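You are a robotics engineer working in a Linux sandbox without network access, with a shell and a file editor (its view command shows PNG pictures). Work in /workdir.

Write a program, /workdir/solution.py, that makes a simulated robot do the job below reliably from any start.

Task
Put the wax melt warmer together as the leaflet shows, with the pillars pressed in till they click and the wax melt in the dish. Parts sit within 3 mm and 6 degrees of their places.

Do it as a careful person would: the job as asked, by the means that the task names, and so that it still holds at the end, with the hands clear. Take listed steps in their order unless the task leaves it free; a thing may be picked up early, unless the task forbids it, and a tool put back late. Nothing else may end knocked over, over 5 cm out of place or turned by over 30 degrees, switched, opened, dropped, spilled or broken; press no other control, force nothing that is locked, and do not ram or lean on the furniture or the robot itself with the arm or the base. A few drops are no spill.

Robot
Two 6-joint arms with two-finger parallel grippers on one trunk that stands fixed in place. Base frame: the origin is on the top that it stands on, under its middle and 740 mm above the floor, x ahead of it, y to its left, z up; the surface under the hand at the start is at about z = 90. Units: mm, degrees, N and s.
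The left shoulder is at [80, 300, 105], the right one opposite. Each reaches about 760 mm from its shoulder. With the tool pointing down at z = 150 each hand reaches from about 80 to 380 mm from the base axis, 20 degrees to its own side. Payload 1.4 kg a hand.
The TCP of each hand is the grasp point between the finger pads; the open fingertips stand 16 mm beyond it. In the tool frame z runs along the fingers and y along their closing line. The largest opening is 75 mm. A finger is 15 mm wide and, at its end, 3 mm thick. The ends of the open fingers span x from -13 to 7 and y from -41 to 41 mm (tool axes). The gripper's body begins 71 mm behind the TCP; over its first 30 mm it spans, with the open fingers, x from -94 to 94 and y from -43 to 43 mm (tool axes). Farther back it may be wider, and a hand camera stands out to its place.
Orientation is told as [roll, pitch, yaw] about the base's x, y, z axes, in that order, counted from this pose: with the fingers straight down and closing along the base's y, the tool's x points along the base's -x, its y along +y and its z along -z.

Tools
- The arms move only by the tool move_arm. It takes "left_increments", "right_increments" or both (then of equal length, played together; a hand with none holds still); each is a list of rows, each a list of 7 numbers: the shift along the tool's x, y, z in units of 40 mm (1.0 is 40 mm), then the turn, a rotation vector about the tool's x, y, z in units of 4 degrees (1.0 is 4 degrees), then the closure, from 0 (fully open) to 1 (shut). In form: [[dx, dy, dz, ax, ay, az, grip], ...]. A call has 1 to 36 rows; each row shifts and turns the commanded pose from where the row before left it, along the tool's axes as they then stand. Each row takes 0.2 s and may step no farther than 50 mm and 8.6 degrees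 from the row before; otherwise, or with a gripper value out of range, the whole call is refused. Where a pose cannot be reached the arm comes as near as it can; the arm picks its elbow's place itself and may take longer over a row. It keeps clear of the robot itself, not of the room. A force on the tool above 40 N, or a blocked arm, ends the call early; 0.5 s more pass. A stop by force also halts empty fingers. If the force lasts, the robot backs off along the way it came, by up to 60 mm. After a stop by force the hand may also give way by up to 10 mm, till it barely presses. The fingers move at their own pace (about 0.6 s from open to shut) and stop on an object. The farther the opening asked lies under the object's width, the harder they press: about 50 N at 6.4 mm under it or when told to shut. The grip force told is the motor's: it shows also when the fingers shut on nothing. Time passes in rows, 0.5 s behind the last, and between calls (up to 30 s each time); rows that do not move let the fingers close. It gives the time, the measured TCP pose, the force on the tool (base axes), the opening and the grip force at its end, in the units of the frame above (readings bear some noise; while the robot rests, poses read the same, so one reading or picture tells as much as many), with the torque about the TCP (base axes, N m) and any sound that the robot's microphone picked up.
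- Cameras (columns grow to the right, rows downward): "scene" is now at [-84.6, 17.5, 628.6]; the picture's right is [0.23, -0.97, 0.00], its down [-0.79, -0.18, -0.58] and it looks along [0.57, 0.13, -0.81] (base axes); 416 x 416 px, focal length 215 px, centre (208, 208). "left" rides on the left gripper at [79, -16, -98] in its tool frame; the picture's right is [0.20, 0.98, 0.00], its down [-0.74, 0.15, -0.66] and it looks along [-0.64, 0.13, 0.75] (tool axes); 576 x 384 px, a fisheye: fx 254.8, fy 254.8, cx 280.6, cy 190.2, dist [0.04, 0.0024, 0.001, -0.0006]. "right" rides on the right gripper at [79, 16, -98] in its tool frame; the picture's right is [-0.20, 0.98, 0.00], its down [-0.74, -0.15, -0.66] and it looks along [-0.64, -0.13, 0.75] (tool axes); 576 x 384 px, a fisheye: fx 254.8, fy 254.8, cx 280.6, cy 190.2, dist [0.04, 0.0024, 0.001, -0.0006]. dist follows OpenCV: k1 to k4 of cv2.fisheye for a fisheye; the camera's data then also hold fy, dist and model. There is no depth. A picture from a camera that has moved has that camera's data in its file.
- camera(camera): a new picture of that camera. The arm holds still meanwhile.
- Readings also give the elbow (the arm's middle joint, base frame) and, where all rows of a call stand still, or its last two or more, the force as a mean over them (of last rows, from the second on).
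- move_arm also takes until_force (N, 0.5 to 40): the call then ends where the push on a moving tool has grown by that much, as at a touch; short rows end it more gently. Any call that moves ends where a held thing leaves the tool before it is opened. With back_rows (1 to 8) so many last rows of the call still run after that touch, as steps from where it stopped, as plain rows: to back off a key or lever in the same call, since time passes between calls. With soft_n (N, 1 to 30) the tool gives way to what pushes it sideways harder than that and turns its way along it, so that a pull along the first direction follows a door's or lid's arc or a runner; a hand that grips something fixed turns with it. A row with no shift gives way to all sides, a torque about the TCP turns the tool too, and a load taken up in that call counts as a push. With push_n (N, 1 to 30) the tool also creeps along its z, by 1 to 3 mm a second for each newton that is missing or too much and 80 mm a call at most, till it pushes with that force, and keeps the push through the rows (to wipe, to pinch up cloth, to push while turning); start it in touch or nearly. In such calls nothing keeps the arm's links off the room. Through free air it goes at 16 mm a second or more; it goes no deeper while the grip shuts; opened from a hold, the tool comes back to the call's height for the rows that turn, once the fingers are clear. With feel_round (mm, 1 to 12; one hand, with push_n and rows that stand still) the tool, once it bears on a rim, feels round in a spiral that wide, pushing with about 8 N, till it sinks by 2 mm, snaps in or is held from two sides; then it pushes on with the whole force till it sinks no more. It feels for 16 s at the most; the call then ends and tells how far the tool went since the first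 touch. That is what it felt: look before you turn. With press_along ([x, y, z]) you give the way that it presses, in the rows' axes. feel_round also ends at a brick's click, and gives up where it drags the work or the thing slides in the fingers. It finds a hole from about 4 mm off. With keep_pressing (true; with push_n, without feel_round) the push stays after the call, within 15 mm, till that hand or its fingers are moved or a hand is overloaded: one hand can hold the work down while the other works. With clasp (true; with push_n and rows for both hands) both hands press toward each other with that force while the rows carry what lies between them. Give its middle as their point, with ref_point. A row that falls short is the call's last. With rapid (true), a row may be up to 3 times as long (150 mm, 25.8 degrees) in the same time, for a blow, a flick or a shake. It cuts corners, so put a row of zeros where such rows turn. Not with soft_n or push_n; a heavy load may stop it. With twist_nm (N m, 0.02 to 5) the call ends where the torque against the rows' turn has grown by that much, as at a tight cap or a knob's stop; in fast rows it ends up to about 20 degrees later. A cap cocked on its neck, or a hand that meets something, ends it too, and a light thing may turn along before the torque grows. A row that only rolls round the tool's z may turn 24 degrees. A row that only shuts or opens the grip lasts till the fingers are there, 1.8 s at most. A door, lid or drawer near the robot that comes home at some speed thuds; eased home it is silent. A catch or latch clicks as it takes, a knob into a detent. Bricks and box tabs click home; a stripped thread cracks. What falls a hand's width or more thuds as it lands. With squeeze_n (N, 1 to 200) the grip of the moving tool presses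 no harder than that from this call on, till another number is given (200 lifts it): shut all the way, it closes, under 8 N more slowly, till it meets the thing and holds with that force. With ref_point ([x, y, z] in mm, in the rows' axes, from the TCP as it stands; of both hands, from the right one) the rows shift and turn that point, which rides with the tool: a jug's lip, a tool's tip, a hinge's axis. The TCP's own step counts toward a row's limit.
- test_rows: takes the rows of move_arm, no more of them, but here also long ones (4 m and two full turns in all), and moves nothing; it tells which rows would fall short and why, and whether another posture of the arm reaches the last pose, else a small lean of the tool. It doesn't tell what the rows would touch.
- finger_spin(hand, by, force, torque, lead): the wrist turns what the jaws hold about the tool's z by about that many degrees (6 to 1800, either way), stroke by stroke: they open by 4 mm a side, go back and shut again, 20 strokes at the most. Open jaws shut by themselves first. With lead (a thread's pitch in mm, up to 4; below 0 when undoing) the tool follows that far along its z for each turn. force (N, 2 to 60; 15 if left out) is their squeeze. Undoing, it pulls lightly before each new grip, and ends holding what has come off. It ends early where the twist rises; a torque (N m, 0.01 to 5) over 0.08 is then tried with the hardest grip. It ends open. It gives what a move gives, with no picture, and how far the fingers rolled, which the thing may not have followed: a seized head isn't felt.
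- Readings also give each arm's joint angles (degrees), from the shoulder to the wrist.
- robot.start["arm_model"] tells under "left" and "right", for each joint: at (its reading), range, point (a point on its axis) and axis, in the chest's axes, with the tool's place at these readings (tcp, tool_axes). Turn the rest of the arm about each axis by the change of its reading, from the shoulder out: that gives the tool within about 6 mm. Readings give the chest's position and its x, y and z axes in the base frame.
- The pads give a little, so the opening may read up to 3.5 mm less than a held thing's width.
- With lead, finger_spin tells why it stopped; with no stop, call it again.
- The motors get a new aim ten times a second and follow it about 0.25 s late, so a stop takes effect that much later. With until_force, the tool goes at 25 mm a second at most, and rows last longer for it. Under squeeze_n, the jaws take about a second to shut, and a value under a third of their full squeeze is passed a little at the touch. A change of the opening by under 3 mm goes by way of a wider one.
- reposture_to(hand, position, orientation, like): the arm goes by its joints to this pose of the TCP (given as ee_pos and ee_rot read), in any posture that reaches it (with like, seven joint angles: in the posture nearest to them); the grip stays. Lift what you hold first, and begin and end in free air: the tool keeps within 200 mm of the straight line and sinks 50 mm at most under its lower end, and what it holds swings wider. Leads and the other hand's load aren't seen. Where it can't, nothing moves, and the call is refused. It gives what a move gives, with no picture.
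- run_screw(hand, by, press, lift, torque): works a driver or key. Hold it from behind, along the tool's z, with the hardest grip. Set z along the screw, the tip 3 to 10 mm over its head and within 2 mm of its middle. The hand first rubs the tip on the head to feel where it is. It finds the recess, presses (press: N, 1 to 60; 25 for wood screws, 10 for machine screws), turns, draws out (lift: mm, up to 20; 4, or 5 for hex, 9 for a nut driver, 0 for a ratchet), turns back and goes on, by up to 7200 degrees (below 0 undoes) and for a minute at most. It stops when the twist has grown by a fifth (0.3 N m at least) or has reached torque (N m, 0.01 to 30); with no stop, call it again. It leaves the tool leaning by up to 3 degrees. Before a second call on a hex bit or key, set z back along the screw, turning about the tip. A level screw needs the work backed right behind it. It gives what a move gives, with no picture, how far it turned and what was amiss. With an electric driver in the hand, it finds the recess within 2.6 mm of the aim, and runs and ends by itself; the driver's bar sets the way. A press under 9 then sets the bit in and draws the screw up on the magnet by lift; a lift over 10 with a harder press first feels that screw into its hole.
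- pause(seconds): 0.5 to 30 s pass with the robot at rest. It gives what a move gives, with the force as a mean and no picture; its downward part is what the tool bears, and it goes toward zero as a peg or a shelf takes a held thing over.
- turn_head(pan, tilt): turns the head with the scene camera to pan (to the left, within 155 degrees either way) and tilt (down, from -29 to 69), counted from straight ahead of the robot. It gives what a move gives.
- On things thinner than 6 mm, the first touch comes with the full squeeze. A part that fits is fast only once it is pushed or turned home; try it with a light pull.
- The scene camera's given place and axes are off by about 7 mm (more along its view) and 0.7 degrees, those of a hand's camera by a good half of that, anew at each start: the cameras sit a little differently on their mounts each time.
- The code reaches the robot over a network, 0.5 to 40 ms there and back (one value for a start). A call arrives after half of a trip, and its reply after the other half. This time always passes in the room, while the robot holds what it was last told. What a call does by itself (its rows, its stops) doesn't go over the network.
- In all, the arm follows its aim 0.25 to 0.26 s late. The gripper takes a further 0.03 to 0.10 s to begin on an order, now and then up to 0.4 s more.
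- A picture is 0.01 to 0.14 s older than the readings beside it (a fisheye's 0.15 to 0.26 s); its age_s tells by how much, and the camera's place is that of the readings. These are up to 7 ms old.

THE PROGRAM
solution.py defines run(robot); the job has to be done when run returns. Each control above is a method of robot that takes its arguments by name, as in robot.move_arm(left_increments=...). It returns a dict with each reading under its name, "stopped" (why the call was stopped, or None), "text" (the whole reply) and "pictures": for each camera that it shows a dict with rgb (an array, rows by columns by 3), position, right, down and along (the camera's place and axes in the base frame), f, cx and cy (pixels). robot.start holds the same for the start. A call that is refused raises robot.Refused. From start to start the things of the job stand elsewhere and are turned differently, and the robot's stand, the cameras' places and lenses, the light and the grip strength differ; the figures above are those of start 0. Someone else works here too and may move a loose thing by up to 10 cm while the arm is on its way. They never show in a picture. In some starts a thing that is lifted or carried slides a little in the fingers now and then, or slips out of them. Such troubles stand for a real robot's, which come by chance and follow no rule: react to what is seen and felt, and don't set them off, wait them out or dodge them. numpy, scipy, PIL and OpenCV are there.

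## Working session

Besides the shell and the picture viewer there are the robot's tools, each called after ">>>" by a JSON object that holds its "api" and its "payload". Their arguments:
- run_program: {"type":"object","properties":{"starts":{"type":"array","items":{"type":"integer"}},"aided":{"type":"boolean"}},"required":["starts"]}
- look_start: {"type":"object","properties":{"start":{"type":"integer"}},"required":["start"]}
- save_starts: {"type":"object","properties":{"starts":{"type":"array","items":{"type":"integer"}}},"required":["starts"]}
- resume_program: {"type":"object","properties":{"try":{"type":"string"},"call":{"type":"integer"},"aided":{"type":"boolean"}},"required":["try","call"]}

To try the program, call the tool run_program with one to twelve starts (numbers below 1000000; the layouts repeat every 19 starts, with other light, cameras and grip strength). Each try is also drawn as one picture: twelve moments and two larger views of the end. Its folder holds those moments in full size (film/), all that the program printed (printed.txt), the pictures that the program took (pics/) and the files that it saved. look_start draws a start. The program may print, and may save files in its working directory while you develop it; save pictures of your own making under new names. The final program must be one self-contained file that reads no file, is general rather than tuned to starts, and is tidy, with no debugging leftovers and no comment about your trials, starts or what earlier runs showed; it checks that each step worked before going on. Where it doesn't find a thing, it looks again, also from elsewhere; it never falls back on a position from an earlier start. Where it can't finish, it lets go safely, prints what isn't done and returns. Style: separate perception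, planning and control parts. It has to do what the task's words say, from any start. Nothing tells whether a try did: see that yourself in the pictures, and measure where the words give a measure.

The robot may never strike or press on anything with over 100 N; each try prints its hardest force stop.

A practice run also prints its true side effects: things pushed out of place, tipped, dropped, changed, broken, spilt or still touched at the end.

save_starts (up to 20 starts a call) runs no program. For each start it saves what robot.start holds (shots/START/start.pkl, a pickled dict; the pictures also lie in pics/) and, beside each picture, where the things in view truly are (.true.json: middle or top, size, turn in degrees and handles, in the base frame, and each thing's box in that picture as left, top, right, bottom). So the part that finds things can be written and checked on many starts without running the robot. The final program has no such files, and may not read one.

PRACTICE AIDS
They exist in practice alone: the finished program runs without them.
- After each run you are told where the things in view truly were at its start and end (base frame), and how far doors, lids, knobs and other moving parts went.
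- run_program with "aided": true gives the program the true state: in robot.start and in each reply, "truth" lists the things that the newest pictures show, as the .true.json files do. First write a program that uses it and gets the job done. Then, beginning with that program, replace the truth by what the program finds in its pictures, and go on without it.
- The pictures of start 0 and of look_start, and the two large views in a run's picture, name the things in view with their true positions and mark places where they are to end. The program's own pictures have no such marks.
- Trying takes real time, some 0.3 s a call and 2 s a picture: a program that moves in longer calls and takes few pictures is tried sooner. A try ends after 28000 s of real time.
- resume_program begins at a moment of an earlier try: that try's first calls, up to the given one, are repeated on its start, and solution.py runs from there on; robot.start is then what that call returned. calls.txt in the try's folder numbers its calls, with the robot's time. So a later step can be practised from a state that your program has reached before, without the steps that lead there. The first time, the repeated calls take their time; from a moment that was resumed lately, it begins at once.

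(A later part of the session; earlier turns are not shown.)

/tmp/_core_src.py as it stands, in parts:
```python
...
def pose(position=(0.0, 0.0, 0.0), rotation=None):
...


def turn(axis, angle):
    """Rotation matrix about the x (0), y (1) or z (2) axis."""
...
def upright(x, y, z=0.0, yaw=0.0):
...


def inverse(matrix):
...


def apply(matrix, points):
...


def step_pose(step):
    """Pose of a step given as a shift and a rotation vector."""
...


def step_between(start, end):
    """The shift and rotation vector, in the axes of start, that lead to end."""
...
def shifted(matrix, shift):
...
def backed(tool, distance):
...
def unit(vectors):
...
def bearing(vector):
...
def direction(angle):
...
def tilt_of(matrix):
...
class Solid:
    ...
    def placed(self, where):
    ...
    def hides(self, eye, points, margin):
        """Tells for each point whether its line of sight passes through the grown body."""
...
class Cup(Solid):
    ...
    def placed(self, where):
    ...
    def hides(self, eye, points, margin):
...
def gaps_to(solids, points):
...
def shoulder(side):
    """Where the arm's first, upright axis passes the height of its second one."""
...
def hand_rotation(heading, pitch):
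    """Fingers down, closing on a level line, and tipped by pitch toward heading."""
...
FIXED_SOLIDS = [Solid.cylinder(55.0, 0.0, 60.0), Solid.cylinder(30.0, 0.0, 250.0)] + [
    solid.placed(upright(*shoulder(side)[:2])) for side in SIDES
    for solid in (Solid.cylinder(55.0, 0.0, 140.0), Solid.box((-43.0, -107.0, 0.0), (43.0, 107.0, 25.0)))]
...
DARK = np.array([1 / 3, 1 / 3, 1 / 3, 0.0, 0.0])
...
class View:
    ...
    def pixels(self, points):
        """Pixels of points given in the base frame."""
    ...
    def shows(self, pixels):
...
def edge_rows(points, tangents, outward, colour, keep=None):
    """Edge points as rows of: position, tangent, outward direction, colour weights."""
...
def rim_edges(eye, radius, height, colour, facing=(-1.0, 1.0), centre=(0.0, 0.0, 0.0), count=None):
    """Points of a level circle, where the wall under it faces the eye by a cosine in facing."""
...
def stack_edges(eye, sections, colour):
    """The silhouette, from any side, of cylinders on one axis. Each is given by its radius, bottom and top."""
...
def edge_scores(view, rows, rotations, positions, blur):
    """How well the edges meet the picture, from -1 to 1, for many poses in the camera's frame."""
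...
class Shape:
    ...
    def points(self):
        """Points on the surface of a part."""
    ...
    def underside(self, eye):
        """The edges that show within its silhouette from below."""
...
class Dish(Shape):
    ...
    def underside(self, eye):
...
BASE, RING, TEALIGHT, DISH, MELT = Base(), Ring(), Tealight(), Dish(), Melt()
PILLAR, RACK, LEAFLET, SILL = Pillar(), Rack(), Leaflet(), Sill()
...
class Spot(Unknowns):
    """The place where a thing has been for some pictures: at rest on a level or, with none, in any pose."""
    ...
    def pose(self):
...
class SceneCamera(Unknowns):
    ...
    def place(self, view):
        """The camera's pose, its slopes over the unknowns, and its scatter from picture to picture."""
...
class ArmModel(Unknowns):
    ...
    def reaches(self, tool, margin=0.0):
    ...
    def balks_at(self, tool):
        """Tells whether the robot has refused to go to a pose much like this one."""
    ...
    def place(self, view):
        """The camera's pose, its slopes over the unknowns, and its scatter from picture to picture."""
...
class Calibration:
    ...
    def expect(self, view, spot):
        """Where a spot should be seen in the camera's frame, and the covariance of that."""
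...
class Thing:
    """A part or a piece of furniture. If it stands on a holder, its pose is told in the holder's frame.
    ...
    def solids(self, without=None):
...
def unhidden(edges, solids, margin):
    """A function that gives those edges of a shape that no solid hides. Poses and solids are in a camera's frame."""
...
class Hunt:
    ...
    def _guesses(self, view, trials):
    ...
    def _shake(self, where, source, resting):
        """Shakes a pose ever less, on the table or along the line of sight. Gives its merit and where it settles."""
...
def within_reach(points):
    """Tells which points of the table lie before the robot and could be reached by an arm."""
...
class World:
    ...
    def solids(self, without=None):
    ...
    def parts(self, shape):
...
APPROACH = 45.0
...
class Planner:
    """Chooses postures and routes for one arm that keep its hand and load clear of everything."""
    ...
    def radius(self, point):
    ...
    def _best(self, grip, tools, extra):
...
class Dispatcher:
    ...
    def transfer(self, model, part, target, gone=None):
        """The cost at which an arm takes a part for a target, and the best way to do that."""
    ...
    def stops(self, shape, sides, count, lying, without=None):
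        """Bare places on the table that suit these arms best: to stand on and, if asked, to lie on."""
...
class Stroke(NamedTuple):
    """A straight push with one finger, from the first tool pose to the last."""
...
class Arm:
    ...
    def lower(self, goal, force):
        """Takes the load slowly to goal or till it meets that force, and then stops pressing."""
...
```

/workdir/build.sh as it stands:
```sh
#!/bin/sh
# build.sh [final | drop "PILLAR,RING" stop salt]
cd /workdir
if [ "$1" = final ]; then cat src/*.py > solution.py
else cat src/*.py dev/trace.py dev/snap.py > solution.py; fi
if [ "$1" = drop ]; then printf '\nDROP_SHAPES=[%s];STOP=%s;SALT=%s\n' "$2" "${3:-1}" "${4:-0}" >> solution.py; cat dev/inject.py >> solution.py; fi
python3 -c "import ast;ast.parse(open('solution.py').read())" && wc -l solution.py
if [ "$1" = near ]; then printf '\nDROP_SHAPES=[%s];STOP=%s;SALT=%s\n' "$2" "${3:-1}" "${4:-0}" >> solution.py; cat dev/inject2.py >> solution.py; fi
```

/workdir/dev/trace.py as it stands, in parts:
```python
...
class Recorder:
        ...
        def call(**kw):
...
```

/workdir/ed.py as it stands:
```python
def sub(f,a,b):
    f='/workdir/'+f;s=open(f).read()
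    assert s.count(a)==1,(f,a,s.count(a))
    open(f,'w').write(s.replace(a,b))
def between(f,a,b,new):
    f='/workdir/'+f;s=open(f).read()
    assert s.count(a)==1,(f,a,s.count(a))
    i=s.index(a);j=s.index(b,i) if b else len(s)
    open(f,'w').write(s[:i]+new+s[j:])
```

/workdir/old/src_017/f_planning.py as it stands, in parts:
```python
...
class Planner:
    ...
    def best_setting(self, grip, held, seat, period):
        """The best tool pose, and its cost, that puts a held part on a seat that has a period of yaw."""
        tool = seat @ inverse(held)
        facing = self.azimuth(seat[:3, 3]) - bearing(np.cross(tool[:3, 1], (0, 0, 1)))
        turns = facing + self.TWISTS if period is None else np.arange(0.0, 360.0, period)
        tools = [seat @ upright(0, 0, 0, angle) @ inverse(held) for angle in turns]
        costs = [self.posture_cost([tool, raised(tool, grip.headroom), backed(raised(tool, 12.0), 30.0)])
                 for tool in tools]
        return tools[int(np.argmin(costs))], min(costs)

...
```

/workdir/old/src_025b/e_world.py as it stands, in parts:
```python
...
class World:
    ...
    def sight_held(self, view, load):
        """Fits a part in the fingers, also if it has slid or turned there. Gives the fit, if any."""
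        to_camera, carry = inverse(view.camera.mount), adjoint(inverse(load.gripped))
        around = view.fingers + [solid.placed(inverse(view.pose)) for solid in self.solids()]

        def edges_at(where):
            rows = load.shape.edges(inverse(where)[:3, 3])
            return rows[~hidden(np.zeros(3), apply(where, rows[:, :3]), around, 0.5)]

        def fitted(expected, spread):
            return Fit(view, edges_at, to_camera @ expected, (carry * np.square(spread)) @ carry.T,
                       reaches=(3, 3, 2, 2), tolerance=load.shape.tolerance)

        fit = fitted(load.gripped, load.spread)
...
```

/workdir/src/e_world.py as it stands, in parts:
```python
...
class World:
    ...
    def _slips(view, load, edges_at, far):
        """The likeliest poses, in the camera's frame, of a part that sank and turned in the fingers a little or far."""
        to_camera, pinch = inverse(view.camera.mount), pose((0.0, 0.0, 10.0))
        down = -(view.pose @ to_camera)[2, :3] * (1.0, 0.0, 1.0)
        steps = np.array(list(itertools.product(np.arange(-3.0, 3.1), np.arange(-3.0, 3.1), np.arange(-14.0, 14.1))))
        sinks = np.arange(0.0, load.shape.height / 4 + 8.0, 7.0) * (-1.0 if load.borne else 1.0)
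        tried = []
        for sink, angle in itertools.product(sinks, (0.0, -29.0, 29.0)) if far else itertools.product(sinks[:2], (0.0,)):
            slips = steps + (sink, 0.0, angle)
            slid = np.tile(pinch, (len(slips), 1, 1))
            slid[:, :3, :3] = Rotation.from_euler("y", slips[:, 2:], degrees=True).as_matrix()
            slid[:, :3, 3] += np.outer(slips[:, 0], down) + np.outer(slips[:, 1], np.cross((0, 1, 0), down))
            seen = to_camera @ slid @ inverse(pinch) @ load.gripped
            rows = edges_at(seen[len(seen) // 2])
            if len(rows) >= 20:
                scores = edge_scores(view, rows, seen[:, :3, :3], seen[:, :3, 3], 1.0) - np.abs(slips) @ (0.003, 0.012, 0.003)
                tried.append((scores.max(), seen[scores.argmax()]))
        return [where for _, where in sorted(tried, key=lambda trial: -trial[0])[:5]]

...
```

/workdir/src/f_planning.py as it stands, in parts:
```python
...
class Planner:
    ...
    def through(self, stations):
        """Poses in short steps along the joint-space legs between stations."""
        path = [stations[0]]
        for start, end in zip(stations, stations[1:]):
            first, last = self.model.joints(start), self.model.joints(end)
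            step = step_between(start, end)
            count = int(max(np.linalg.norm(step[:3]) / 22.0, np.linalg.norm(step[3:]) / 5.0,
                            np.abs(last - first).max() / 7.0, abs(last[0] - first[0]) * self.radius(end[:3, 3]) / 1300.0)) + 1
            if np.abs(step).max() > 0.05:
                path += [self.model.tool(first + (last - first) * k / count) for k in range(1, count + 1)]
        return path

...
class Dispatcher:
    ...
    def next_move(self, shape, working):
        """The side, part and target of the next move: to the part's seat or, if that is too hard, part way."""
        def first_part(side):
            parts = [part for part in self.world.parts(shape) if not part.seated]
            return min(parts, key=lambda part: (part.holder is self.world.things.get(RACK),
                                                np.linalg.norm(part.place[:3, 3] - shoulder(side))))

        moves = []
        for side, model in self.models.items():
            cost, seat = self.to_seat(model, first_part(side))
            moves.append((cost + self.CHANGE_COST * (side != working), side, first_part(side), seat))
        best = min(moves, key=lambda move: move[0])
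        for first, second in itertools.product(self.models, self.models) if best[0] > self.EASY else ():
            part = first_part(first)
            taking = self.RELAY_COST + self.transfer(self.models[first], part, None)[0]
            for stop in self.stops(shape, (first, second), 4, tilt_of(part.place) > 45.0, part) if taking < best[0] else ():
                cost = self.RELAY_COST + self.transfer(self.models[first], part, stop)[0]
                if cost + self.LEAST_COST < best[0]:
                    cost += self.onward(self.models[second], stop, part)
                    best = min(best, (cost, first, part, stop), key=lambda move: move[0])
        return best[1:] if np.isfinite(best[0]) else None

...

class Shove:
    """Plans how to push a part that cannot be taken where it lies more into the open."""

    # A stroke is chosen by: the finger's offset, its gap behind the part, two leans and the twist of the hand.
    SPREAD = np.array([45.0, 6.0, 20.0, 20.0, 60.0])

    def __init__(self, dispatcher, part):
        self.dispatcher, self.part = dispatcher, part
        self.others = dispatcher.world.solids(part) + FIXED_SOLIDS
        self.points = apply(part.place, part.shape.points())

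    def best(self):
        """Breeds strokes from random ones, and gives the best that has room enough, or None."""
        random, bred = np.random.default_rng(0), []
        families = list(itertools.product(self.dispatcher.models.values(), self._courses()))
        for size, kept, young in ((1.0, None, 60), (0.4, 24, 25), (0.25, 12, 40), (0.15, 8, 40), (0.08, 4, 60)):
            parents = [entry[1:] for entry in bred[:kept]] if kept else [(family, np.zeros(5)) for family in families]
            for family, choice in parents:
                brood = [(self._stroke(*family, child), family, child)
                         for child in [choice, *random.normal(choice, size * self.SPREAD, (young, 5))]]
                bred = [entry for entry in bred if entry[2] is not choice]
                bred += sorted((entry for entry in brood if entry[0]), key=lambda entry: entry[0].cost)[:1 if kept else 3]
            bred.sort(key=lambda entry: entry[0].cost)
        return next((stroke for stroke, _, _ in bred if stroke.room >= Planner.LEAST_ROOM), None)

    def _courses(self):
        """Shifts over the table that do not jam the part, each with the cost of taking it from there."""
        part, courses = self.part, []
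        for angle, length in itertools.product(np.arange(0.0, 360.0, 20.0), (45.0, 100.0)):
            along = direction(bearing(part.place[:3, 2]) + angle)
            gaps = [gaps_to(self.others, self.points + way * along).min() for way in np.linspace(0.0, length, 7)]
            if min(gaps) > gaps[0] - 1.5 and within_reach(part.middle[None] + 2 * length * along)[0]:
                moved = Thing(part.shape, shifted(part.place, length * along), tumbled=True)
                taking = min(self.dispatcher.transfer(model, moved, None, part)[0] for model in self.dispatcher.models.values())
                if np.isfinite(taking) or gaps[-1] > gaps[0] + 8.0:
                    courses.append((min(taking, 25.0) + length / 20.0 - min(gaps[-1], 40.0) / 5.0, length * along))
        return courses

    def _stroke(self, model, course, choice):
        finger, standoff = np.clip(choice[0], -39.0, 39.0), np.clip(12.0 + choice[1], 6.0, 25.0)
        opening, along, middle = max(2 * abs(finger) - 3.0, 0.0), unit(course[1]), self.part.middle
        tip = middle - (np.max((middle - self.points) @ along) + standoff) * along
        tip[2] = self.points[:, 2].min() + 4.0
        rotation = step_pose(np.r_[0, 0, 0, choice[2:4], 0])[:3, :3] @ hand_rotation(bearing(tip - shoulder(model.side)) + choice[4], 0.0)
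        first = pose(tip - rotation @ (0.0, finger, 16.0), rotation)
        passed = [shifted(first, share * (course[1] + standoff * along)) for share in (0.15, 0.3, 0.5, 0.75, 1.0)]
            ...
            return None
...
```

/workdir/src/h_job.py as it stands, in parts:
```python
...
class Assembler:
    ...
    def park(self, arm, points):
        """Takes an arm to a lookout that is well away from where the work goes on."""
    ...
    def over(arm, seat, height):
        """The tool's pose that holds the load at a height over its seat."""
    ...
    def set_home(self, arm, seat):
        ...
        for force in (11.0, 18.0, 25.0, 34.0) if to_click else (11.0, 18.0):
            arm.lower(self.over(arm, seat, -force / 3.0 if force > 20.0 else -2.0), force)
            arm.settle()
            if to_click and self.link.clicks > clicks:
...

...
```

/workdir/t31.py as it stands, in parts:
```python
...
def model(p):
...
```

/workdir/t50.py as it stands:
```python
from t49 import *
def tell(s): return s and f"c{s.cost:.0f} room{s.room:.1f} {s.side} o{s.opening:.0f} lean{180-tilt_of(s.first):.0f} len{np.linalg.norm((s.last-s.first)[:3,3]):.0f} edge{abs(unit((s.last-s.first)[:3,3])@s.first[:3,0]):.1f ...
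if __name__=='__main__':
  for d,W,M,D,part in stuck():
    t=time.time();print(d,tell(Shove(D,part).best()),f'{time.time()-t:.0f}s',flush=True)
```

```bash
cd /workdir && cat src/c_shapes.py src/d_calibration.py; python3 -m pyflakes --version; python3 -m pylint --version; python3 -m flake8 --version
```

```text
# ======================================================================================
# Perception: the shapes of the things. Each frame has its origin under the thing's middle.
# ======================================================================================

HOLE_CIRCLE = 43.4
HOLES = direction(np.array([90.0, 210.0, 330.0])) * HOLE_CIRCLE
FAR_SIDE, NEAR_SIDE = (-1.0, -0.02), (0.25, 1.0)
NEAR = 230.0


class Shape:
    """What a kind of thing looks like.

    period is the yaw after which it looks the same, or None if it is round; floor is the height at which
    a part may come to rest on it. A search tries places that lie spacing apart, at each of turns, and
    where the top has the tint, if one is given; its views may disagree by slack. An edge counts as met
    within tolerance pixels. A part that can tumble is a stack of sections in a colour, is searched for
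    at each of tilts, and may be the same either way up.
    """

    name, radius, height, period, floor = "", 0.0, 0.0, None, None
    spacing, turns, tint, lever, slack, least_merit, tolerance = 3.0, (0.0,), None, 0.0, 5.0, 0.4, 1.0
    sections, colour, tilts, reversible = (), EITHER, (), False

    @property
    def middle(self):
        return np.array([0.0, 0.0, self.height / 2])

    @property
    def flip(self):
        return pose(2 * self.middle, turn(1, 180.0))

    def points(self):
        """Points on the surface of a part."""
        count = int(np.clip(self.radius * 0.7, 8, 32))
        around = direction(np.arange(count) * 360.0 / count)
        return np.vstack([around * radius + (0, 0, height) for outer, bottom, top in self.sections
                          for radius in np.arange(outer, outer / 4, -14.0)
                          for height in np.linspace(bottom, top, int((top - bottom) / 14) + 2)])

    def lowest(self, where):
        return float(apply(where, self.points())[:, 2].min())

    def at_rest(self, where):
        """The nearest pose in which it stands or lies on the table."""
        tilt = 90.0 * round(tilt_of(where) / 90.0) if self.sections else 0.0
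        if tilt == 90.0:
            rotation = turn(2, bearing(where[:3, 2])) @ turn(1, tilt)
        else:
            rotation = turn(2, bearing(where[:3, 1]) - 90.0) @ turn(1, tilt)
        middle = np.r_[apply(where, self.middle)[:2], self.radius if tilt == 90.0 else self.height / 2]
        return pose(middle, rotation) @ pose(-self.middle)

    def solid(self):
        return Solid.cylinder(self.radius, 0.0, self.height)

    def cover(self):
        """The solid by which it hides other things."""
        return self.solid()

    def outline(self, eye):
        """The edges by which it is searched for."""
        raise NotImplementedError

    def marks(self, eye):
        """The edges that tell its yaw."""
        return np.zeros((0, 14))

    def close_up(self, eye):
        """The edges that are fitted from near by."""
        return self.outline(eye)

    def in_seat(self, eye):
        """The edges that are fitted when it sits on the dark base or in the dish's shade."""
        return self.edges(eye)

    def underside(self, eye):
        """The edges that show within its silhouette from below."""
        return np.zeros((0, 14))

    def edges(self, eye, tumbled=False):
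        if self.reversible and eye[2] < self.height / 2:
            return moved_edges(self.flip, self.edges(apply(self.flip, eye)))
        level = 0.15 * np.hypot(*eye[:2])
        if self.sections and eye[2] < self.height + level:
            return np.vstack([stack_edges(eye, self.sections, self.colour)] + [self.underside(eye)] * int(eye[2] < -level))
        return np.vstack([self.close_up(eye) if np.linalg.norm(eye) < NEAR else self.outline(eye), self.marks(eye)])


class Base(Shape):
    name, radius, height, period, floor = "slate base", 58.0, 22.0, 120.0, 22.0
    spacing, slack, least_merit = 4.0, 10.0, 0.33

    def outline(self, eye):
        return np.vstack([outline_edges(eye, self.radius, 0.0, self.height, DARK),
                          rim_edges(eye, self.radius, self.height, -DARK, NEAR_SIDE),
                          rim_edges(eye, 20.7, self.height, DARK, FAR_SIDE)])

    def marks(self, eye):
        return np.vstack([rim_edges(eye, 5.9, self.height, DARK, centre=hole) for hole in HOLES])


class Ring(Shape):
    name, radius, height, period, spacing, slack = "dish ring", 54.0, 9.0, 120.0, 4.0, 20.0
    sections, colour, tilts, reversible = ((54.0, 0.0, 9.0),), DARK, (0, 14, 28, 45, 62, 80), True
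    bore = 25.0

    def outline(self, eye):
        return np.vstack([outline_edges(eye, self.radius, 0.0, self.height, DARK),
                          rim_edges(eye, self.bore, 0.0, -DARK, FAR_SIDE),
                          rim_edges(eye, self.bore, self.height, -DARK, NEAR_SIDE)])

    def close_up(self, eye):
        return np.vstack([outline_edges(eye, self.radius, 0.0, self.height, EITHER),
                          rim_edges(eye, self.bore, self.height, DARK, FAR_SIDE),
                          rim_edges(eye, self.bore, self.height, EITHER, NEAR_SIDE)])

    def marks(self, eye):
        face = self.height if eye[2] > self.height / 2 else 0.0
        return np.vstack([rim_edges(eye, 5.3, face, DARK, centre=hole, count=18) for hole in HOLES])


class Tealight(Shape):
    name, radius, height, least_merit = "tealight", 19.0, 16.0, 0.52
    sections, tilts = ((19.0, 0.0, 16.0),), (0, 25, 55, 90, 125, 155, 180)

    def outline(self, eye):
        return rim_edges(eye, 18.7, self.height, CREAM)

    def close_up(self, eye):
        return np.vstack([rim_edges(eye, 18.4, self.height, 2.0 * WARM),
                          outline_edges(eye, self.radius, 0.4, self.height, EITHER)])

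    def in_seat(self, eye):
        return rim_edges(eye, 18.55, self.height, -DARK)


class Dish(Shape):
    name, radius, height, spacing, least_merit, tolerance = "melt dish", 29.0, 32.0, 2.5, 0.33, 1.25
    sections, tilts = ((19.4, -0.4, 3.5), (23.0, 3.5, 10.6), (29.4, 10.6, 31.8)), (0, 20, 40, 65, 90, 120, 155, 180)
    bore, floor = 26.1, 15.5

    def solid(self):
        return Cup(super().solid(), pose((0.0, 0.0, self.height)), self.bore, self.height - self.floor)

    def outline(self, eye):
        blur = max(np.linalg.norm(eye) / 170.0 - 2.0, 0.0)
        return np.vstack([rim_edges(eye, 25.0 - blur, self.height, DARK, (-1.0, 0.15)),
                          rim_edges(eye, 29.2 + blur, self.height, -DARK, (0.1, 1.0)),
                          rim_edges(eye, 29.2 + blur, self.height, EITHER, (-1.0, 0.1), count=30),
                          rim_edges(eye, 29.4, 10.6, EITHER, (0.1, 1.0), count=30)])

    def close_up(self, eye):
        near = (0.1, 1.0)
        return np.vstack([rim_edges(eye, 26.3, 31.1, DARK, (-1.0, 0.0), count=40),
                          rim_edges(eye, 29.3, 31.5, EITHER, FAR_SIDE, count=26),
                          rim_edges(eye, 26.0, 31.5, DARK, near, count=26),
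                          rim_edges(eye, 29.2, 31.8, -DARK, near),
                          rim_edges(eye, 29.35, 10.55, EITHER, (0.02, 1.0)),
                          wall_edges(eye, 29.2, 13.0, 27.0, EITHER)])

    def underside(self, eye):
        return np.vstack([rim_edges(eye, 19.4, -0.6, -DARK, (0.1, 1.0)), rim_edges(eye, 23.0, 10.8, DARK, (0.15, 1.0), count=64)])


class Melt(Shape):
    name, radius, height, tint, tolerance = "wax melt", 14.5, 19.0, PURPLE, 1.4
    sections, colour, tilts, reversible = ((14.4, 0.6, 18.4),), PURPLE, (0, 30, 60, 90), True

    def outline(self, eye):
        return np.vstack([rim_edges(eye, 13.8, self.height, PURPLE, FAR_SIDE, count=40),
                          rim_edges(eye, 13.4, 0.0, PURPLE, (0.02, 1.0), count=40),
                          wall_edges(eye, 14.0, 3.0, 18.0, PURPLE)])

    def close_up(self, eye):
        return np.vstack([rim_edges(eye, 13.9, 17.4, PURPLE, FAR_SIDE, count=40),
                          rim_edges(eye, 14.6, 0.6, PURPLE, (0.02, 1.0), count=40),
                          wall_edges(eye, 14.7, 2.0, 17.0, PURPLE)])

    def in_seat(self, eye):
        return np.vstack([rim_edges(eye, 13.5, 17.2, PURPLE - 0.6 * DARK, (-1.0, 0.1), count=48),
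                          wall_edges(eye, 14.7, 2.0, 17.0, PURPLE, 2.5)])


class Pillar(Shape):
    name, radius, height = "brass pillar", 7.5, 98.0
    spigot, shoulder = 11.0, 89.0
    sections = ((4.8, 0.0, spigot), (7.5, spigot, shoulder), (3.5, shoulder, 95.5), (2.2, 95.5, 98.0))
    colour, tint, tilts = BRASS, BRASS, (0, 20, 45, 70, 90, 110, 135, 160)

    def edges(self, eye, tumbled=False):
        return stack_edges(eye, self.sections, self.colour) if tumbled else super().edges(eye)

    def cover(self):
        return Solid.cylinder(self.radius, 0.0, self.shoulder)

    def outline(self, eye):
        return np.vstack([wall_edges(eye, self.radius, self.spigot + 2, self.shoulder - 1, BRASS),
                          rim_edges(eye, self.radius, self.shoulder, BRASS, FAR_SIDE)])

    def close_up(self, eye):
        slant = np.hypot(*eye[:2]) / np.linalg.norm(eye)
        return np.vstack([wall_edges(eye, self.radius, self.spigot + 2, self.shoulder - 1, BRASS),
                          rim_edges(eye, self.radius, self.shoulder, WARM, (-0.7 * slant, 0.0), count=36),
                          rim_edges(eye, self.radius, self.spigot - 0.3, WARM, (0.0, 0.6 * slant), count=36),
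                          rim_edges(eye, 4.8, 0.0, WARM, (0.3 * slant, 1.0), count=30),
                          rim_edges(eye, self.radius, 88.3, EITHER, (0.35 * slant, 1.0), count=26),
                          rim_edges(eye, 1.9, self.height, EITHER, (-1.0, -0.3 * slant), count=14),
                          rim_edges(eye, 1.9, self.height, WARM, (-1.0, -0.3 * slant), count=12)])


class Rack(Shape):
    name, radius, height, period, floor = "pillar rack", 74.0, 22.0, 180.0, 22.0
    spacing, turns, tint, slack = 6.0, np.arange(0.0, 180.0, 7.5), WOOD, 10.0
    corners = ((-70.0, -25.0, 0.0), (70.0, 25.0, 22.0))
    slots = [pose((along, 0.0, 11.0)) for along in (-45.0, 0.0, 45.0)]

    def solid(self):
        return Solid.box(*self.corners)

    def outline(self, eye):
        return box_edges(eye, *self.corners, WOOD)


class Leaflet(Shape):
    """A sheet that leans back toward +y. The origin lies under the middle of its last picture."""

    name, radius, height, period = "leaflet", 60.0, 60.0, 360.0
    spacing, turns, tint, lever = 4.0, np.arange(10.0, 171.0, 2.0), PURPLE, 200.0
    sheet = pose((-150.0, -30.4, 0.0), turn(0, 63.0))
    # The dark ovals of its print: across and up the sheet, and the two half widths.
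    ovals = ((-151, 190, 46, 31), (-51, 182, 46, 31), (151, 221, 28, 18), (49, 100, 40, 23),
             (48, 42, 44, 28), (150, 67, 45, 45))

    def solid(self):
        behind = -self.sheet[:3, 2]
        box = Solid.box((-360.0, -31.0, 0.0), (60.0, 165.0, 266.0))
        return Solid(np.vstack([box.normals, -behind]), np.r_[box.offsets, -behind @ self.sheet[:3, 3]])

    def outline(self, eye):
        around = direction(np.arange(0.0, 360.0, 20.0))
        rows = [edge_rows(around * (wide, tall, 0) + (across, up, 0), np.cross((0, 0, 1), around / (wide, tall, 1)) * wide,
                          around, DARK) for across, up, wide, tall in self.ovals]
        return moved_edges(self.sheet, np.vstack(rows))


class Sill(Shape):
    """The window sill behind the table. The origin lies under its front edge, and x points to the window."""

    name, height, least_merit = "window sill", 90.0, 0.7

    def solid(self):
        return Solid.box((5.0, -900.0, 0.0), (300.0, 900.0, self.height))

    def outline(self, eye):
        return line_edges((0.0, 0.0, self.height), (0.0, 300.0, self.height), (1.0, 0.0, 0.0), DARK, 6.0)


BASE, RING, TEALIGHT, DISH, MELT = Base(), Ring(), Tealight(), Dish(), Melt()
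PILLAR, RACK, LEAFLET, SILL = Pillar(), Rack(), Leaflet(), Sill()


# ======================================================================================
# Perception: learning from the pictures how far the robot's readings are off
# ======================================================================================

class Unknowns:
    """Some numbers to be estimated, each expected to be zero within its spread."""

    def __init__(self, spread):
        self.spread = np.asarray(spread, float)
        self.values = np.zeros(len(self.spread))


class Spot(Unknowns):
    """The place where a thing has been for some pictures: at rest on a level or, with none, in any pose."""

    def __init__(self, shape, guess, spread, level):
        self.guess = guess if level is None else raised(shape.at_rest(guess), level)
        spin = 10.0 if shape.period else 1.0
        if level is None:
            super().__init__((spread, spread, spread, 10.0, 10.0, spin))
        elif is_lying(self.guess):
            super().__init__((0.05, spread, spread, 10.0, 0.03, spin))
        else:
            super().__init__((spread, spread, 0.05, 0.03, 0.03, spin))

    @property
    def pose(self):
        return self.guess @ step_pose(self.values)


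class SceneCamera(Unknowns):
    """The head's camera sits a little differently than told."""

    NOISE = np.diag(np.array([1.5, 1.5, 4.0, 0.15, 0.15, 0.15]) ** 2)

    def __init__(self):
        super().__init__((6.0, 6.0, 10.0, 1.0, 1.0, 0.8))

    def place(self, view):
        """The camera's pose, its slopes over the unknowns, and its scatter from picture to picture."""
        return view.told_pose @ step_pose(self.values), np.eye(6), self.NOISE


class ArmModel(Unknowns):
    """An arm as it truly is: its footing, joint offsets, sag under its weight, and camera mount."""

    FOOTING, OFFSETS, SAG, MOUNT = slice(0, 6), slice(6, 12), slice(12, 18), slice(18, 24)
    PLAY = np.array([0.13, 0.06, 0.06, 0.08, 0.08, 0.15])
    NOISE = np.diag(np.array([0.3, 0.3, 0.5, 0.1, 0.1, 0.1]) ** 2)

    def __init__(self, side, told_mount):
        super().__init__(np.r_[3.0, 3.0, 2.0, 0.4, 1.5, 0.3, np.full(6, 2.0),
                               0.01, 0.4, 1.0, 1.2, 1.0, 0.01, 2.5, 2.7, 5.0, 0.25, 0.25, 0.3])
        self.side, self.told_mount, self.refused = side, told_mount, []

    def reaches(self, tool, margin=0.0):
        joints = self.joints(tool)
        return bool(np.all(joints > JOINT_LOW + margin) and np.all(joints < JOINT_HIGH - margin))

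    def balks_at(self, tool):
        """Tells whether the robot has refused to go to a pose much like this one."""
        return any(np.linalg.norm(step_between(tool, other) / np.repeat((30.0, 20.0), 3)) < 1.0 for other in self.refused)

    @property
    def mount(self):
        return self.told_mount @ step_pose(self.values[self.MOUNT])

    @property
    def footing(self):
        return pose(shoulder(self.side)) @ step_pose(self.values[self.FOOTING]) @ pose(-shoulder(self.side))

    @staticmethod
    def _levers(joints):
        """Roughly how much of the arm's weight bears on each joint."""
        upper, fore, hand, swing = np.sin(np.radians(
            [joints[1], joints[1] + joints[2] - 14.0, joints[1:4].sum() - 180.0, joints[4] - 90.0]))
        return np.array([0.0, upper + fore, fore, hand, swing, 0.0])

    def _bend(self, joints):
        return self.values[self.OFFSETS] + self.values[self.SAG] * self._levers(joints)

    def tool(self, joints):
        """Where the tool truly is at these told joint angles."""
        return self.footing @ forward(self.side, joints + self._bend(joints))

    def joints(self, tool):
        """The told joint angles at which the tool is truly at this pose."""
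        true = joints_for(self.side, inverse(self.footing) @ tool)
        return true - self._bend(true - self._bend(true))

    def place(self, view):
        """The camera's pose, its slopes over the unknowns, and its scatter from picture to picture."""
        tool, points, axes = arm_chain(self.side, view.joints + self._bend(view.joints))
        camera = tool @ self.mount
        carry = adjoint(inverse(camera))
        turns = carry @ np.c_[np.radians(np.cross(points, axes)), axes].T
        slopes = np.c_[carry @ adjoint(pose(shoulder(self.side))), turns, turns * self._levers(view.joints), np.eye(6)]
        return self.footing @ camera, slopes, (turns * self.PLAY ** 2) @ turns.T + self.NOISE


class Calibration:
    """A robust least-squares estimate of the cameras' errors and the things' spots from all sightings."""

    FINGER_NOISE = np.diag(np.array([0.4, 0.4, 0.8, 0.2, 0.2, 0.2]) ** 2)

    def __init__(self, cameras):
        self.sightings, self.columns, self.covariance = [], {}, np.zeros((0, 0))
        for camera in cameras:
            self._enrol(camera)

    def _enrol(self, unknowns):
        first = len(self.covariance)
        self.columns[unknowns] = slice(first, first + len(unknowns.spread))
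        self.covariance = block_diag(self.covariance, np.diag(unknowns.spread ** 2))

    def _predict(self, view, spot):
        """A spot's pose in the camera's frame, its slopes over all unknowns, and its scatter.

        With no spot it is the pose of the camera's own hand.
        """
        slopes = np.zeros((6, len(self.covariance)))
        if spot is None:
            seen = inverse(view.camera.mount)
            slopes[:, self.columns[view.camera]][:, ArmModel.MOUNT] = -adjoint(inverse(seen))
            return seen, slopes, self.FINGER_NOISE
        camera, camera_slopes, scatter = view.camera.place(view)
        seen = inverse(camera) @ spot.pose
        carry = adjoint(inverse(seen))
        slopes[:, self.columns[view.camera]] = -carry @ camera_slopes
        if spot in self.columns:
            slopes[:, self.columns[spot]] = np.eye(6)
        return seen, slopes, carry @ scatter @ carry.T

    def expect(self, view, spot):
        """Where a spot should be seen in the camera's frame, and the covariance of that."""
        seen, slopes, scatter = self._predict(view, spot)
        if spot is not None and spot not in self.columns:
            scatter = scatter + np.diag(spot.spread ** 2)
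        return seen, slopes @ self.covariance @ slopes.T + scatter

    def add(self, view, spot, fit):
        if spot is not None and spot not in self.columns:
            self._enrol(spot)
        stamp = SimpleNamespace(camera=view.camera, joints=view.joints, told_pose=view.told_pose)
        self.sightings.append((stamp, spot, fit.pose, fit.own_step, 3.0 * fit.own_covariance))
        for newest in (self.sightings[-1], None):
            self._improve(newest)

    def _improve(self, trusted):
        values = np.concatenate([unknowns.values for unknowns in self.columns])
        normal = np.diag(np.concatenate([unknowns.spread for unknowns in self.columns]) ** -2)
        pull = normal @ values
        for sighting in self.sightings:
            view, spot, fitted, step, covariance = sighting
            seen, slopes, scatter = self._predict(view, spot)
            error = step_between(fitted, seen) - step
            weight = np.linalg.inv(covariance + scatter)
            if sighting is not trusted:
                weight = weight / (1.0 + error @ weight @ error / 15.0)
            normal += slopes.T @ weight @ slopes
            pull += slopes.T @ weight @ error
        self.covariance = np.linalg.inv(normal)
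        values -= self.covariance @ pull
        for unknowns, columns in self.columns.items():
            unknowns.values = values[columns]
python3.13: No module named pyflakes
python3.13: No module named pylint
python3.13: No module named flake8
```

```bash
cd /workdir && awk 'length>120 {print FILENAME": "FNR": "length}' src/*.py | wc -l; awk 'length>120 {print FILENAME":"FNR":"length": "$0}' src/*.py
```

```text
31
src/a_geometry.py:122:129:     return step_pose(np.r_[0, 0, 0, unit(np.cross(normal, line)) * np.degrees(np.arcsin(np.clip(line @ normal, -1, 1)))])[:3, :3]
src/a_geometry.py:179:125:         through = np.maximum(np.hypot(crossing[:, 0], crossing[:, 1]), np.hypot(far[:, 0], far[:, 1])) < self.radius - margin
src/c_shapes.py:88:123:             return np.vstack([stack_edges(eye, self.sections, self.colour)] + [self.underside(eye)] * int(eye[2] < -level))
src/c_shapes.py:165:130:         return np.vstack([rim_edges(eye, 19.4, -0.6, -DARK, (0.1, 1.0)), rim_edges(eye, 23.0, 10.8, DARK, (0.15, 1.0), count=64)])
src/c_shapes.py:244:123:         rows = [edge_rows(around * (wide, tall, 0) + (across, up, 0), np.cross((0, 0, 1), around / (wide, tall, 1)) * wide,
src/d_calibration.py:64:122:         return any(np.linalg.norm(step_between(tool, other) / np.repeat((30.0, 20.0), 3)) < 1.0 for other in self.refused)
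src/e_world.py:120:128:             shaken = [(self._shake(guess, view, resting), view) for view in self.views for guess in self._guesses(view, trials)]
src/e_world.py:133:123:         attitudes = [pose(rotation=turn(2, 360.0 * k / count) @ turn(1, tilt)) @ pose(-shape.middle) for k in range(count)]
src/e_world.py:146:121:             middles = middles[view.shows(view.pixels(middles)) & (np.linalg.norm(middles - eye, axis=1) < self.FARTHEST)]
src/e_world.py:248:123:         edges_at = unhidden(shape.edges, view.fingers + [solid.placed(inverse(view.pose)) for solid in self.solids()], 0.5)
src/e_world.py:283:121:         for sink, angle in itertools.product(sinks, (0.0, -29.0, 29.0)) if far else itertools.product(sinks[:2], (0.0,)):
src/e_world.py:291:126:                 scores = edge_scores(view, rows, seen[:, :3, :3], seen[:, :3, 3], 1.0) - np.abs(slips) @ (0.003, 0.012, 0.003)
src/e_world.py:343:121:             if thing.spot and not thing.tumbled and thing.shape is not LEAFLET and view.shows(view.pixels(thing.middle)):
src/e_world.py:431:125:         expected, covariance = self.calibration.expect(view, known or Spot(shape, last, 4.0, None if thing.tumbled else 0.0))
src/e_world.py:489:124:         return max((spun, where), key=lambda at: edge_scores(view, edges_at(at), at[None, :3, :3], at[None, :3, 3], 1.0)[0])
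src/f_planning.py:112:127:         across = [(x, 0.0) for x in np.linspace(rear, 8.0, int((8.0 - rear) / 12) + 2)] + [(8.0, thick), (rear / 2, thick / 2)]
src/f_planning.py:186:121:         return self._best(grip, [seat @ upright(0, 0, 0, angle) @ inverse(held) for angle in turns], [cost] * len(turns))
src/f_planning.py:205:131:                 costs.append((lean / 15.0) ** 2 + (12.0 if topples < 15.0 else 0.0) + (fall / 2.0) ** 2 if fall < 15.0 else np.inf)
src/f_planning.py:235:126:                             np.abs(last - first).max() / 7.0, abs(last[0] - first[0]) * self.radius(end[:3, 3]) / 1300.0)) + 1
src/f_planning.py:277:125:             station = shifted(branch[-1], random.normal((0, 0, 30), 30.0)) @ step_pose(random.normal(0, (0, 0, 0, 2, 6, 10)))
src/f_planning.py:292:127:         return sum(np.linalg.norm(step_between(start, end) * (1, 1, 1, 2, 2, 2)) for start, end in zip(stations, stations[1:]))
src/f_planning.py:318:121:         solids = [solid for thing in self.world.things.values() if thing is not stand for solid in thing.solids(without)]
src/f_planning.py:407:124:             for stop in self.stops(shape, (first, second), 4, tilt_of(part.place) > 45.0, part) if taking < best[0] else ():
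src/f_planning.py:455:122:                 bred += sorted((entry for entry in brood if entry[0]), key=lambda entry: entry[0].cost)[:1 if kept else 3]
src/f_planning.py:467:128:                 taking = min(self.dispatcher.transfer(model, moved, None, part)[0] for model in self.dispatcher.models.values())
src/f_planning.py:477:138:         rotation = step_pose(np.r_[0, 0, 0, choice[2:4], 0])[:3, :3] @ hand_rotation(bearing(tip - shoulder(model.side)) + choice[4], 0.0)
src/f_planning.py:483:121:         coming, pushing = Planner(model, self.others + self.part.solids(), opening), Planner(model, self.others, opening)
src/f_planning.py:485:128:         cost = course[0] + choice[2:4] @ choice[2:4] / 900.0 + 4.0 * (along @ rotation[:, 0]) ** 2 + 3.0 * max(10.0 - room, 0.0)
src/g_control.py:73:124:             reply = self.link.call("move_arm", **{self.side + "_increments": rows[first:first + self.MOST_ROWS]}, **options)
src/h_job.py:357:122:         amiss = np.hypot(*error[:2]) > (1.7 if part.shape is MELT else 3.0) or abs(error[2]) > 2.8 or tilt_of(found) > 5.0
src/h_job.py:413:127:             self.park(arm, [thing.pose[:3, 3] for thing in self.world.things.values() if thing.shape is BASE] or [np.zeros(3)])
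```

```bash
cd /workdir && export OMP_NUM_THREADS=1 && cp -r src old/src_030 && cat > /tmp/e.py <<'EOF'
exec(open('/workdir/ed.py').read())
A,B,C,D,E,F,G,H=['src/'+n+'.py' for n in 'a_geometry b_vision c_shapes d_calibration e_world f_planning g_control h_job'.split()]
sub(A,'''    return step_pose(np.r_[0, 0, 0, unit(np.cross(normal, line)) * np.degrees(np.arcsin(np.clip(line @ normal, -1, 1)))])[:3, :3]
''','''    angle = np.arcsin(np.clip(line @ normal, -1, 1))
    return cv2.Rodrigues(angle * unit(np.cross(normal, line)))[0]
''')
sub(A,'''        through = np.maximum(np.hypot(crossing[:, 0], crossing[:, 1]), np.hypot(far[:, 0], far[:, 1])) < self.radius - margin
        return super().hides(eye, points, margin) & ~(through & (far[:, 2] > -self.depth - 2.0))
''','''        aside = np.maximum(np.hypot(crossing[:, 0], crossing[:, 1]), np.hypot(far[:, 0], far[:, 1]))
        in_hollow = (aside < self.radius - margin) & (far[:, 2] > -self.depth - 2.0)
        return super().hides(eye, points, margin) & ~in_hollow
''')
sub(C,'''            return np.vstack([stack_edges(eye, self.sections, self.colour)] + [self.underside(eye)] * int(eye[2] < -level))
''','''            silhouette = stack_edges(eye, self.sections, self.colour)
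            return np.vstack([silhouette, self.underside(eye)]) if eye[2] < -level else silhouette
''')
sub(C,'''        return np.vstack([rim_edges(eye, 19.4, -0.6, -DARK, (0.1, 1.0)), rim_edges(eye, 23.0, 10.8, DARK, (0.15, 1.0), count=64)])
''','''        return np.vstack([rim_edges(eye, 19.4, -0.6, -DARK, (0.1, 1.0)),
                          rim_edges(eye, 23.0, 10.8, DARK, (0.15, 1.0), count=64)])
''')
sub(C,'''        rows = [edge_rows(around * (wide, tall, 0) + (across, up, 0), np.cross((0, 0, 1), around / (wide, tall, 1)) * wide,
                          around, DARK) for across, up, wide, tall in self.ovals]
''','''        rows = [edge_rows(around * (wide, tall, 0) + (across, up, 0),
                          np.cross((0, 0, 1), around / (wide, tall, 1)) * wide, around, DARK)
                for across, up, wide, tall in self.ovals]
''')
sub(D,'''        return any(np.linalg.norm(step_between(tool, other) / np.repeat((30.0, 20.0), 3)) < 1.0 for other in self.refused)
''','''        alike = np.repeat((30.0, 20.0), 3)
        return any(np.linalg.norm(step_between(tool, other) / alike) < 1.0 for other in self.refused)
''')
sub(E,'''            shaken = [(self._shake(guess, view, resting), view) for view in self.views for guess in self._guesses(view, trials)]
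''','''            shaken = [(self._shake(guess, view, resting), view)
                      for view in self.views for guess in self._guesses(view, trials)]
''')
sub(E,'''        attitudes = [pose(rotation=turn(2, 360.0 * k / count) @ turn(1, tilt)) @ pose(-shape.middle) for k in range(count)]
''','''        attitudes = [pose(rotation=turn(2, 360.0 * k / count) @ turn(1, tilt)) @ pose(-shape.middle)
                     for k in range(count)]
''')
sub(E,'''            middles = middles[view.shows(view.pixels(middles)) & (np.linalg.norm(middles - eye, axis=1) < self.FARTHEST)]
''','''            near = np.linalg.norm(middles - eye, axis=1) < self.FARTHEST
            middles = middles[near & view.shows(view.pixels(middles))]
''')
sub(E,'''        edges_at = unhidden(shape.edges, view.fingers + [solid.placed(inverse(view.pose)) for solid in self.solids()], 0.5)
''','''        around = view.fingers + [solid.placed(inverse(view.pose)) for solid in self.solids()]
        edges_at = unhidden(shape.edges, around, 0.5)
''')
sub(E,'''        tried = []
        for sink, angle in itertools.product(sinks, (0.0, -29.0, 29.0)) if far else itertools.product(sinks[:2], (0.0,)):
''','''        sinks, angles = (sinks, (0.0, -29.0, 29.0)) if far else (sinks[:2], (0.0,))
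        tried = []
        for sink, angle in itertools.product(sinks, angles):
''')
sub(E,'''                scores = edge_scores(view, rows, seen[:, :3, :3], seen[:, :3, 3], 1.0) - np.abs(slips) @ (0.003, 0.012, 0.003)
''','''                scores = edge_scores(view, rows, seen[:, :3, :3], seen[:, :3, 3], 1.0)
                scores = scores - np.abs(slips) @ (0.003, 0.012, 0.003)
''')
sub(E,'''            if thing.spot and not thing.tumbled and thing.shape is not LEAFLET and view.shows(view.pixels(thing.middle)):
''','''            at_rest = thing.spot and not thing.tumbled
            if at_rest and thing.shape is not LEAFLET and view.shows(view.pixels(thing.middle)):
''')
sub(E,'''        expected, covariance = self.calibration.expect(view, known or Spot(shape, last, 4.0, None if thing.tumbled else 0.0))
''','''        likely = known or Spot(shape, last, 4.0, None if thing.tumbled else 0.0)
        expected, covariance = self.calibration.expect(view, likely)
''')
sub(E,'''        return max((spun, where), key=lambda at: edge_scores(view, edges_at(at), at[None, :3, :3], at[None, :3, 3], 1.0)[0])
''','''        return max((spun, where),
                   key=lambda at: edge_scores(view, edges_at(at), at[None, :3, :3], at[None, :3, 3], 1.0)[0])
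''')
sub(F,'''        across = [(x, 0.0) for x in np.linspace(rear, 8.0, int((8.0 - rear) / 12) + 2)] + [(8.0, thick), (rear / 2, thick / 2)]
''','''        across = [(x, 0.0) for x in np.linspace(rear, 8.0, int((8.0 - rear) / 12) + 2)]
        across += [(8.0, thick), (rear / 2, thick / 2)]
''')
sub(F,'''        return self._best(grip, [seat @ upright(0, 0, 0, angle) @ inverse(held) for angle in turns], [cost] * len(turns))
''','''        tools = [seat @ upright(0, 0, 0, angle) @ inverse(held) for angle in turns]
        return self._best(grip, tools, [cost] * len(tools))
''')
sub(F,'''                costs.append((lean / 15.0) ** 2 + (12.0 if topples < 15.0 else 0.0) + (fall / 2.0) ** 2 if fall < 15.0 else np.inf)
''','''                cost = (lean / 15.0) ** 2 + (fall / 2.0) ** 2 + (12.0 if topples < 15.0 else 0.0)
                costs.append(cost if fall < 15.0 else np.inf)
''')
sub(F,'''            step = step_between(start, end)
            count = int(max(np.linalg.norm(step[:3]) / 22.0, np.linalg.norm(step[3:]) / 5.0,
                            np.abs(last - first).max() / 7.0, abs(last[0] - first[0]) * self.radius(end[:3, 3]) / 1300.0)) + 1
''','''            step, swing = step_between(start, end), abs(last[0] - first[0]) * self.radius(end[:3, 3])
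            count = int(max(np.linalg.norm(step[:3]) / 22.0, np.linalg.norm(step[3:]) / 5.0,
                            np.abs(last - first).max() / 7.0, swing / 1300.0)) + 1
''')
sub(F,'''            station = shifted(branch[-1], random.normal((0, 0, 30), 30.0)) @ step_pose(random.normal(0, (0, 0, 0, 2, 6, 10)))
''','''            station = shifted(branch[-1], random.normal((0, 0, 30), 30.0))
            station = station @ step_pose(random.normal(0, (0, 0, 0, 2, 6, 10)))
''')
sub(F,'''        return sum(np.linalg.norm(step_between(start, end) * (1, 1, 1, 2, 2, 2)) for start, end in zip(stations, stations[1:]))
''','''        legs = zip(stations, stations[1:])
        return sum(np.linalg.norm(step_between(start, end) * (1, 1, 1, 2, 2, 2)) for start, end in legs)
''')
sub(F,'''        solids = [solid for thing in self.world.things.values() if thing is not stand for solid in thing.solids(without)]
''','''        solids = [solid for thing in self.world.things.values() if thing is not stand
                  for solid in thing.solids(without)]
''')
sub(F,'''            taking = self.RELAY_COST + self.transfer(self.models[first], part, None)[0]
            for stop in self.stops(shape, (first, second), 4, tilt_of(part.place) > 45.0, part) if taking < best[0] else ():
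''','''            if self.RELAY_COST + self.transfer(self.models[first], part, None)[0] >= best[0]:
                continue
            for stop in self.stops(shape, (first, second), 4, tilt_of(part.place) > 45.0, part):
''')
between(F,'class Shove:',None,'''class Shove:
    """Plans how to push a part that cannot be taken where it lies more into the open.

    A course is the part's shift over the table, with its cost. A stroke along it is chosen by five numbers:
    the finger's offset from the TCP, its gap behind the part, two leans and the twist of the hand.
    """

    SPREAD = np.array([45.0, 6.0, 20.0, 20.0, 60.0])
    # For each generation: how widely it varies, how many of the best breed, and how many young each one has.
    GENERATIONS = ((1.0, None, 60), (0.4, 24, 25), (0.25, 12, 40), (0.15, 8, 40), (0.08, 4, 60))

    def __init__(self, dispatcher, part):
        self.dispatcher, self.models, self.part = dispatcher, dispatcher.models.values(), part
        self.others = dispatcher.world.solids(part) + FIXED_SOLIDS
        self.points = apply(part.place, part.shape.points())

    def best(self):
        """Breeds strokes from random ones, and gives the best that has room enough, or None."""
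        def cost(entry):
            return entry[0].cost

        random, bred = np.random.default_rng(0), []
        founders = [(family, np.zeros(5)) for family in itertools.product(self.models, self._courses())]
        for size, kept, young in self.GENERATIONS:
            for family, choice in [entry[1:] for entry in bred[:kept]] if kept else founders:
                brood = [(self._stroke(*family, child), family, child)
                         for child in [choice, *random.normal(choice, size * self.SPREAD, (young, 5))]]
                bred = [entry for entry in bred if entry[2] is not choice]
                bred += sorted((entry for entry in brood if entry[0]), key=cost)[:1 if kept else 3]
            bred.sort(key=cost)
        return next((stroke for stroke, _, _ in bred if stroke.room >= Planner.LEAST_ROOM), None)

    def _courses(self):
        """The courses that do not jam the part, and that free it or at least give it more room."""
        part, courses = self.part, []
        for angle, length in itertools.product(np.arange(0.0, 360.0, 20.0), (45.0, 100.0)):
            along = direction(bearing(part.place[:3, 2]) + angle)
            gaps = [gaps_to(self.others, self.points + way * along).min() for way in np.linspace(0.0, length, 7)]
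            if min(gaps) > gaps[0] - 1.5 and within_reach(part.middle[None] + 2 * length * along)[0]:
                moved = Thing(part.shape, shifted(part.place, length * along), tumbled=True)
                taking = min(self.dispatcher.transfer(model, moved, None, part)[0] for model in self.models)
                if np.isfinite(taking) or gaps[-1] > gaps[0] + 8.0:
                    courses.append((min(taking, 25.0) + length / 20.0 - min(gaps[-1], 40.0) / 5.0, length * along))
        return courses

    def _stroke(self, model, course, choice):
        (cost, shift), leans, twist = course, choice[2:4], choice[4]
        finger, standoff = np.clip(choice[0], -39.0, 39.0), np.clip(12.0 + choice[1], 6.0, 25.0)
        opening, along, middle = max(2 * abs(finger) - 3.0, 0.0), unit(shift), self.part.middle
        tip = middle - (np.max((middle - self.points) @ along) + standoff) * along
        tip[2] = self.points[:, 2].min() + 4.0
        rotation = hand_rotation(bearing(tip - shoulder(model.side)) + twist, 0.0)
        rotation = step_pose(np.r_[0, 0, 0, leans, 0])[:3, :3] @ rotation
        first = pose(tip - rotation @ (0.0, finger, 16.0), rotation)
        passed = [shifted(first, share * (shift + standoff * along)) for share in (0.15, 0.3, 0.5, 0.75, 1.0)]
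        tools = [backed(first, APPROACH), first, *passed, backed(passed[-1], APPROACH)]
        if not all(model.reaches(tool, 2.0) for tool in tools) or model.balks_at(first):
            return None
        coming = Planner(model, self.others + self.part.solids(), opening)
        pushing = Planner(model, self.others, opening)
        room = min((coming if k < 2 else pushing).room(tool) for k, tool in enumerate(tools))
        cost += leans @ leans / 900.0 + 4.0 * (along @ rotation[:, 0]) ** 2 + 3.0 * max(10.0 - room, 0.0)
        return Stroke(cost, room, model.side, opening, first, passed[-1])
''')
sub(G,'''            reply = self.link.call("move_arm", **{self.side + "_increments": rows[first:first + self.MOST_ROWS]}, **options)
''','''            options[self.side + "_increments"] = rows[first:first + self.MOST_ROWS]
            reply = self.link.call("move_arm", **options)
''')
sub(H,'''        amiss = np.hypot(*error[:2]) > (1.7 if part.shape is MELT else 3.0) or abs(error[2]) > 2.8 or tilt_of(found) > 5.0
''','''        allowed = 1.7 if part.shape is MELT else 3.0
        amiss = np.hypot(*error[:2]) > allowed or abs(error[2]) > 2.8 or tilt_of(found) > 5.0
''')
sub(H,'''            self.park(arm, [thing.pose[:3, 3] for thing in self.world.things.values() if thing.shape is BASE] or [np.zeros(3)])
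''','''            self.park(arm, [stand.middle for stand in self.world.parts(BASE)] or [np.zeros(3)])
''')
sub(H,'''            arm.lower(self.over(arm, seat, -force / 3.0 if force > 20.0 else -2.0), force)
''','''            overshoot = force / 3.0 if force > 20.0 else 2.0 if grip.guided else 1.0
            arm.lower(self.over(arm, seat, -overshoot), force)
''')
EOF
python3 /tmp/e.py && awk 'length>120 {print FILENAME":"FNR":"length": "$0}' src/*.py; ./build.sh
cat > lint.py <<'EOF'
import ast,re,collections,glob
src=''.join(open(f).read() for f in sorted(glob.glob('src/*.py')));T=ast.parse(src)
names=collections.Counter(re.findall(r'[A-Za-z_]\w*',re.sub(r'""".*?"""|#.*?\n','\n',src,flags=re.S)))
print('once:',[n for n in {x.name for x in ast.walk(T) if isinstance(x,(ast.FunctionDef,ast.ClassDef))}|{x.id for x in ast.walk(T) if isinstance(x,ast.Name) and isinstance(x.ctx,ast.Store)}|{x.attr for x in ast.walk(T) if isinstance(x,ast.Attribute) and isinstance(x.ctx,ast.Store)}|{a.asname or a.name for x in ast.walk(T) if isinstance(x,(ast.Import,ast.ImportFrom)) for a in x.names} if names[n]==1])
loads={x.attr for x in ast.walk(T) if isinstance(x,ast.Attribute) and isinstance(x.ctx,ast.Load)}
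print('attr never read:',{x.attr for x in ast.walk(T) if isinstance(x,ast.Attribute) and isinstance(x.ctx,ast.Store)}-loads)
for f in ast.walk(T):
    if isinstance(f,ast.FunctionDef):
        st={x.id for x in ast.walk(f) if isinstance(x,ast.Name) and isinstance(x.ctx,ast.Store)}|{a.arg for a in f.args.args}
        ld={x.id for x in ast.walk(f) if isinstance(x,ast.Name) and isinstance(x.ctx,ast.Load)}
        u=st-ld-{'_','self'}
        if u: print(f.name,u)
EOF
python3 lint.py; python3 t50.py
```

```text
2683 solution.py
once: []
attr never read: {'rows'}
outline {'eye'}
marks {'eye'}
underside {'eye'}
edges {'tumbled'}
outline {'eye'}
outline {'eye'}
runs/029_start291 c27 room8.8 right o57 lean33 len60 edge0.6 11s
runs/029_start292 c16 room4.2 left o75 lean7 len107 edge0.0 15s
runs/029_start293 c-2 room10.0 left o75 lean25 len54 edge0.2 10s
runs/029_start294 c2 room9.6 left o75 lean25 len112 edge0.6 13s
runs/029_start295 None 17s
runs/029_start297 c6 room10.0 left o75 lean27 len63 edge0.5 11s
```

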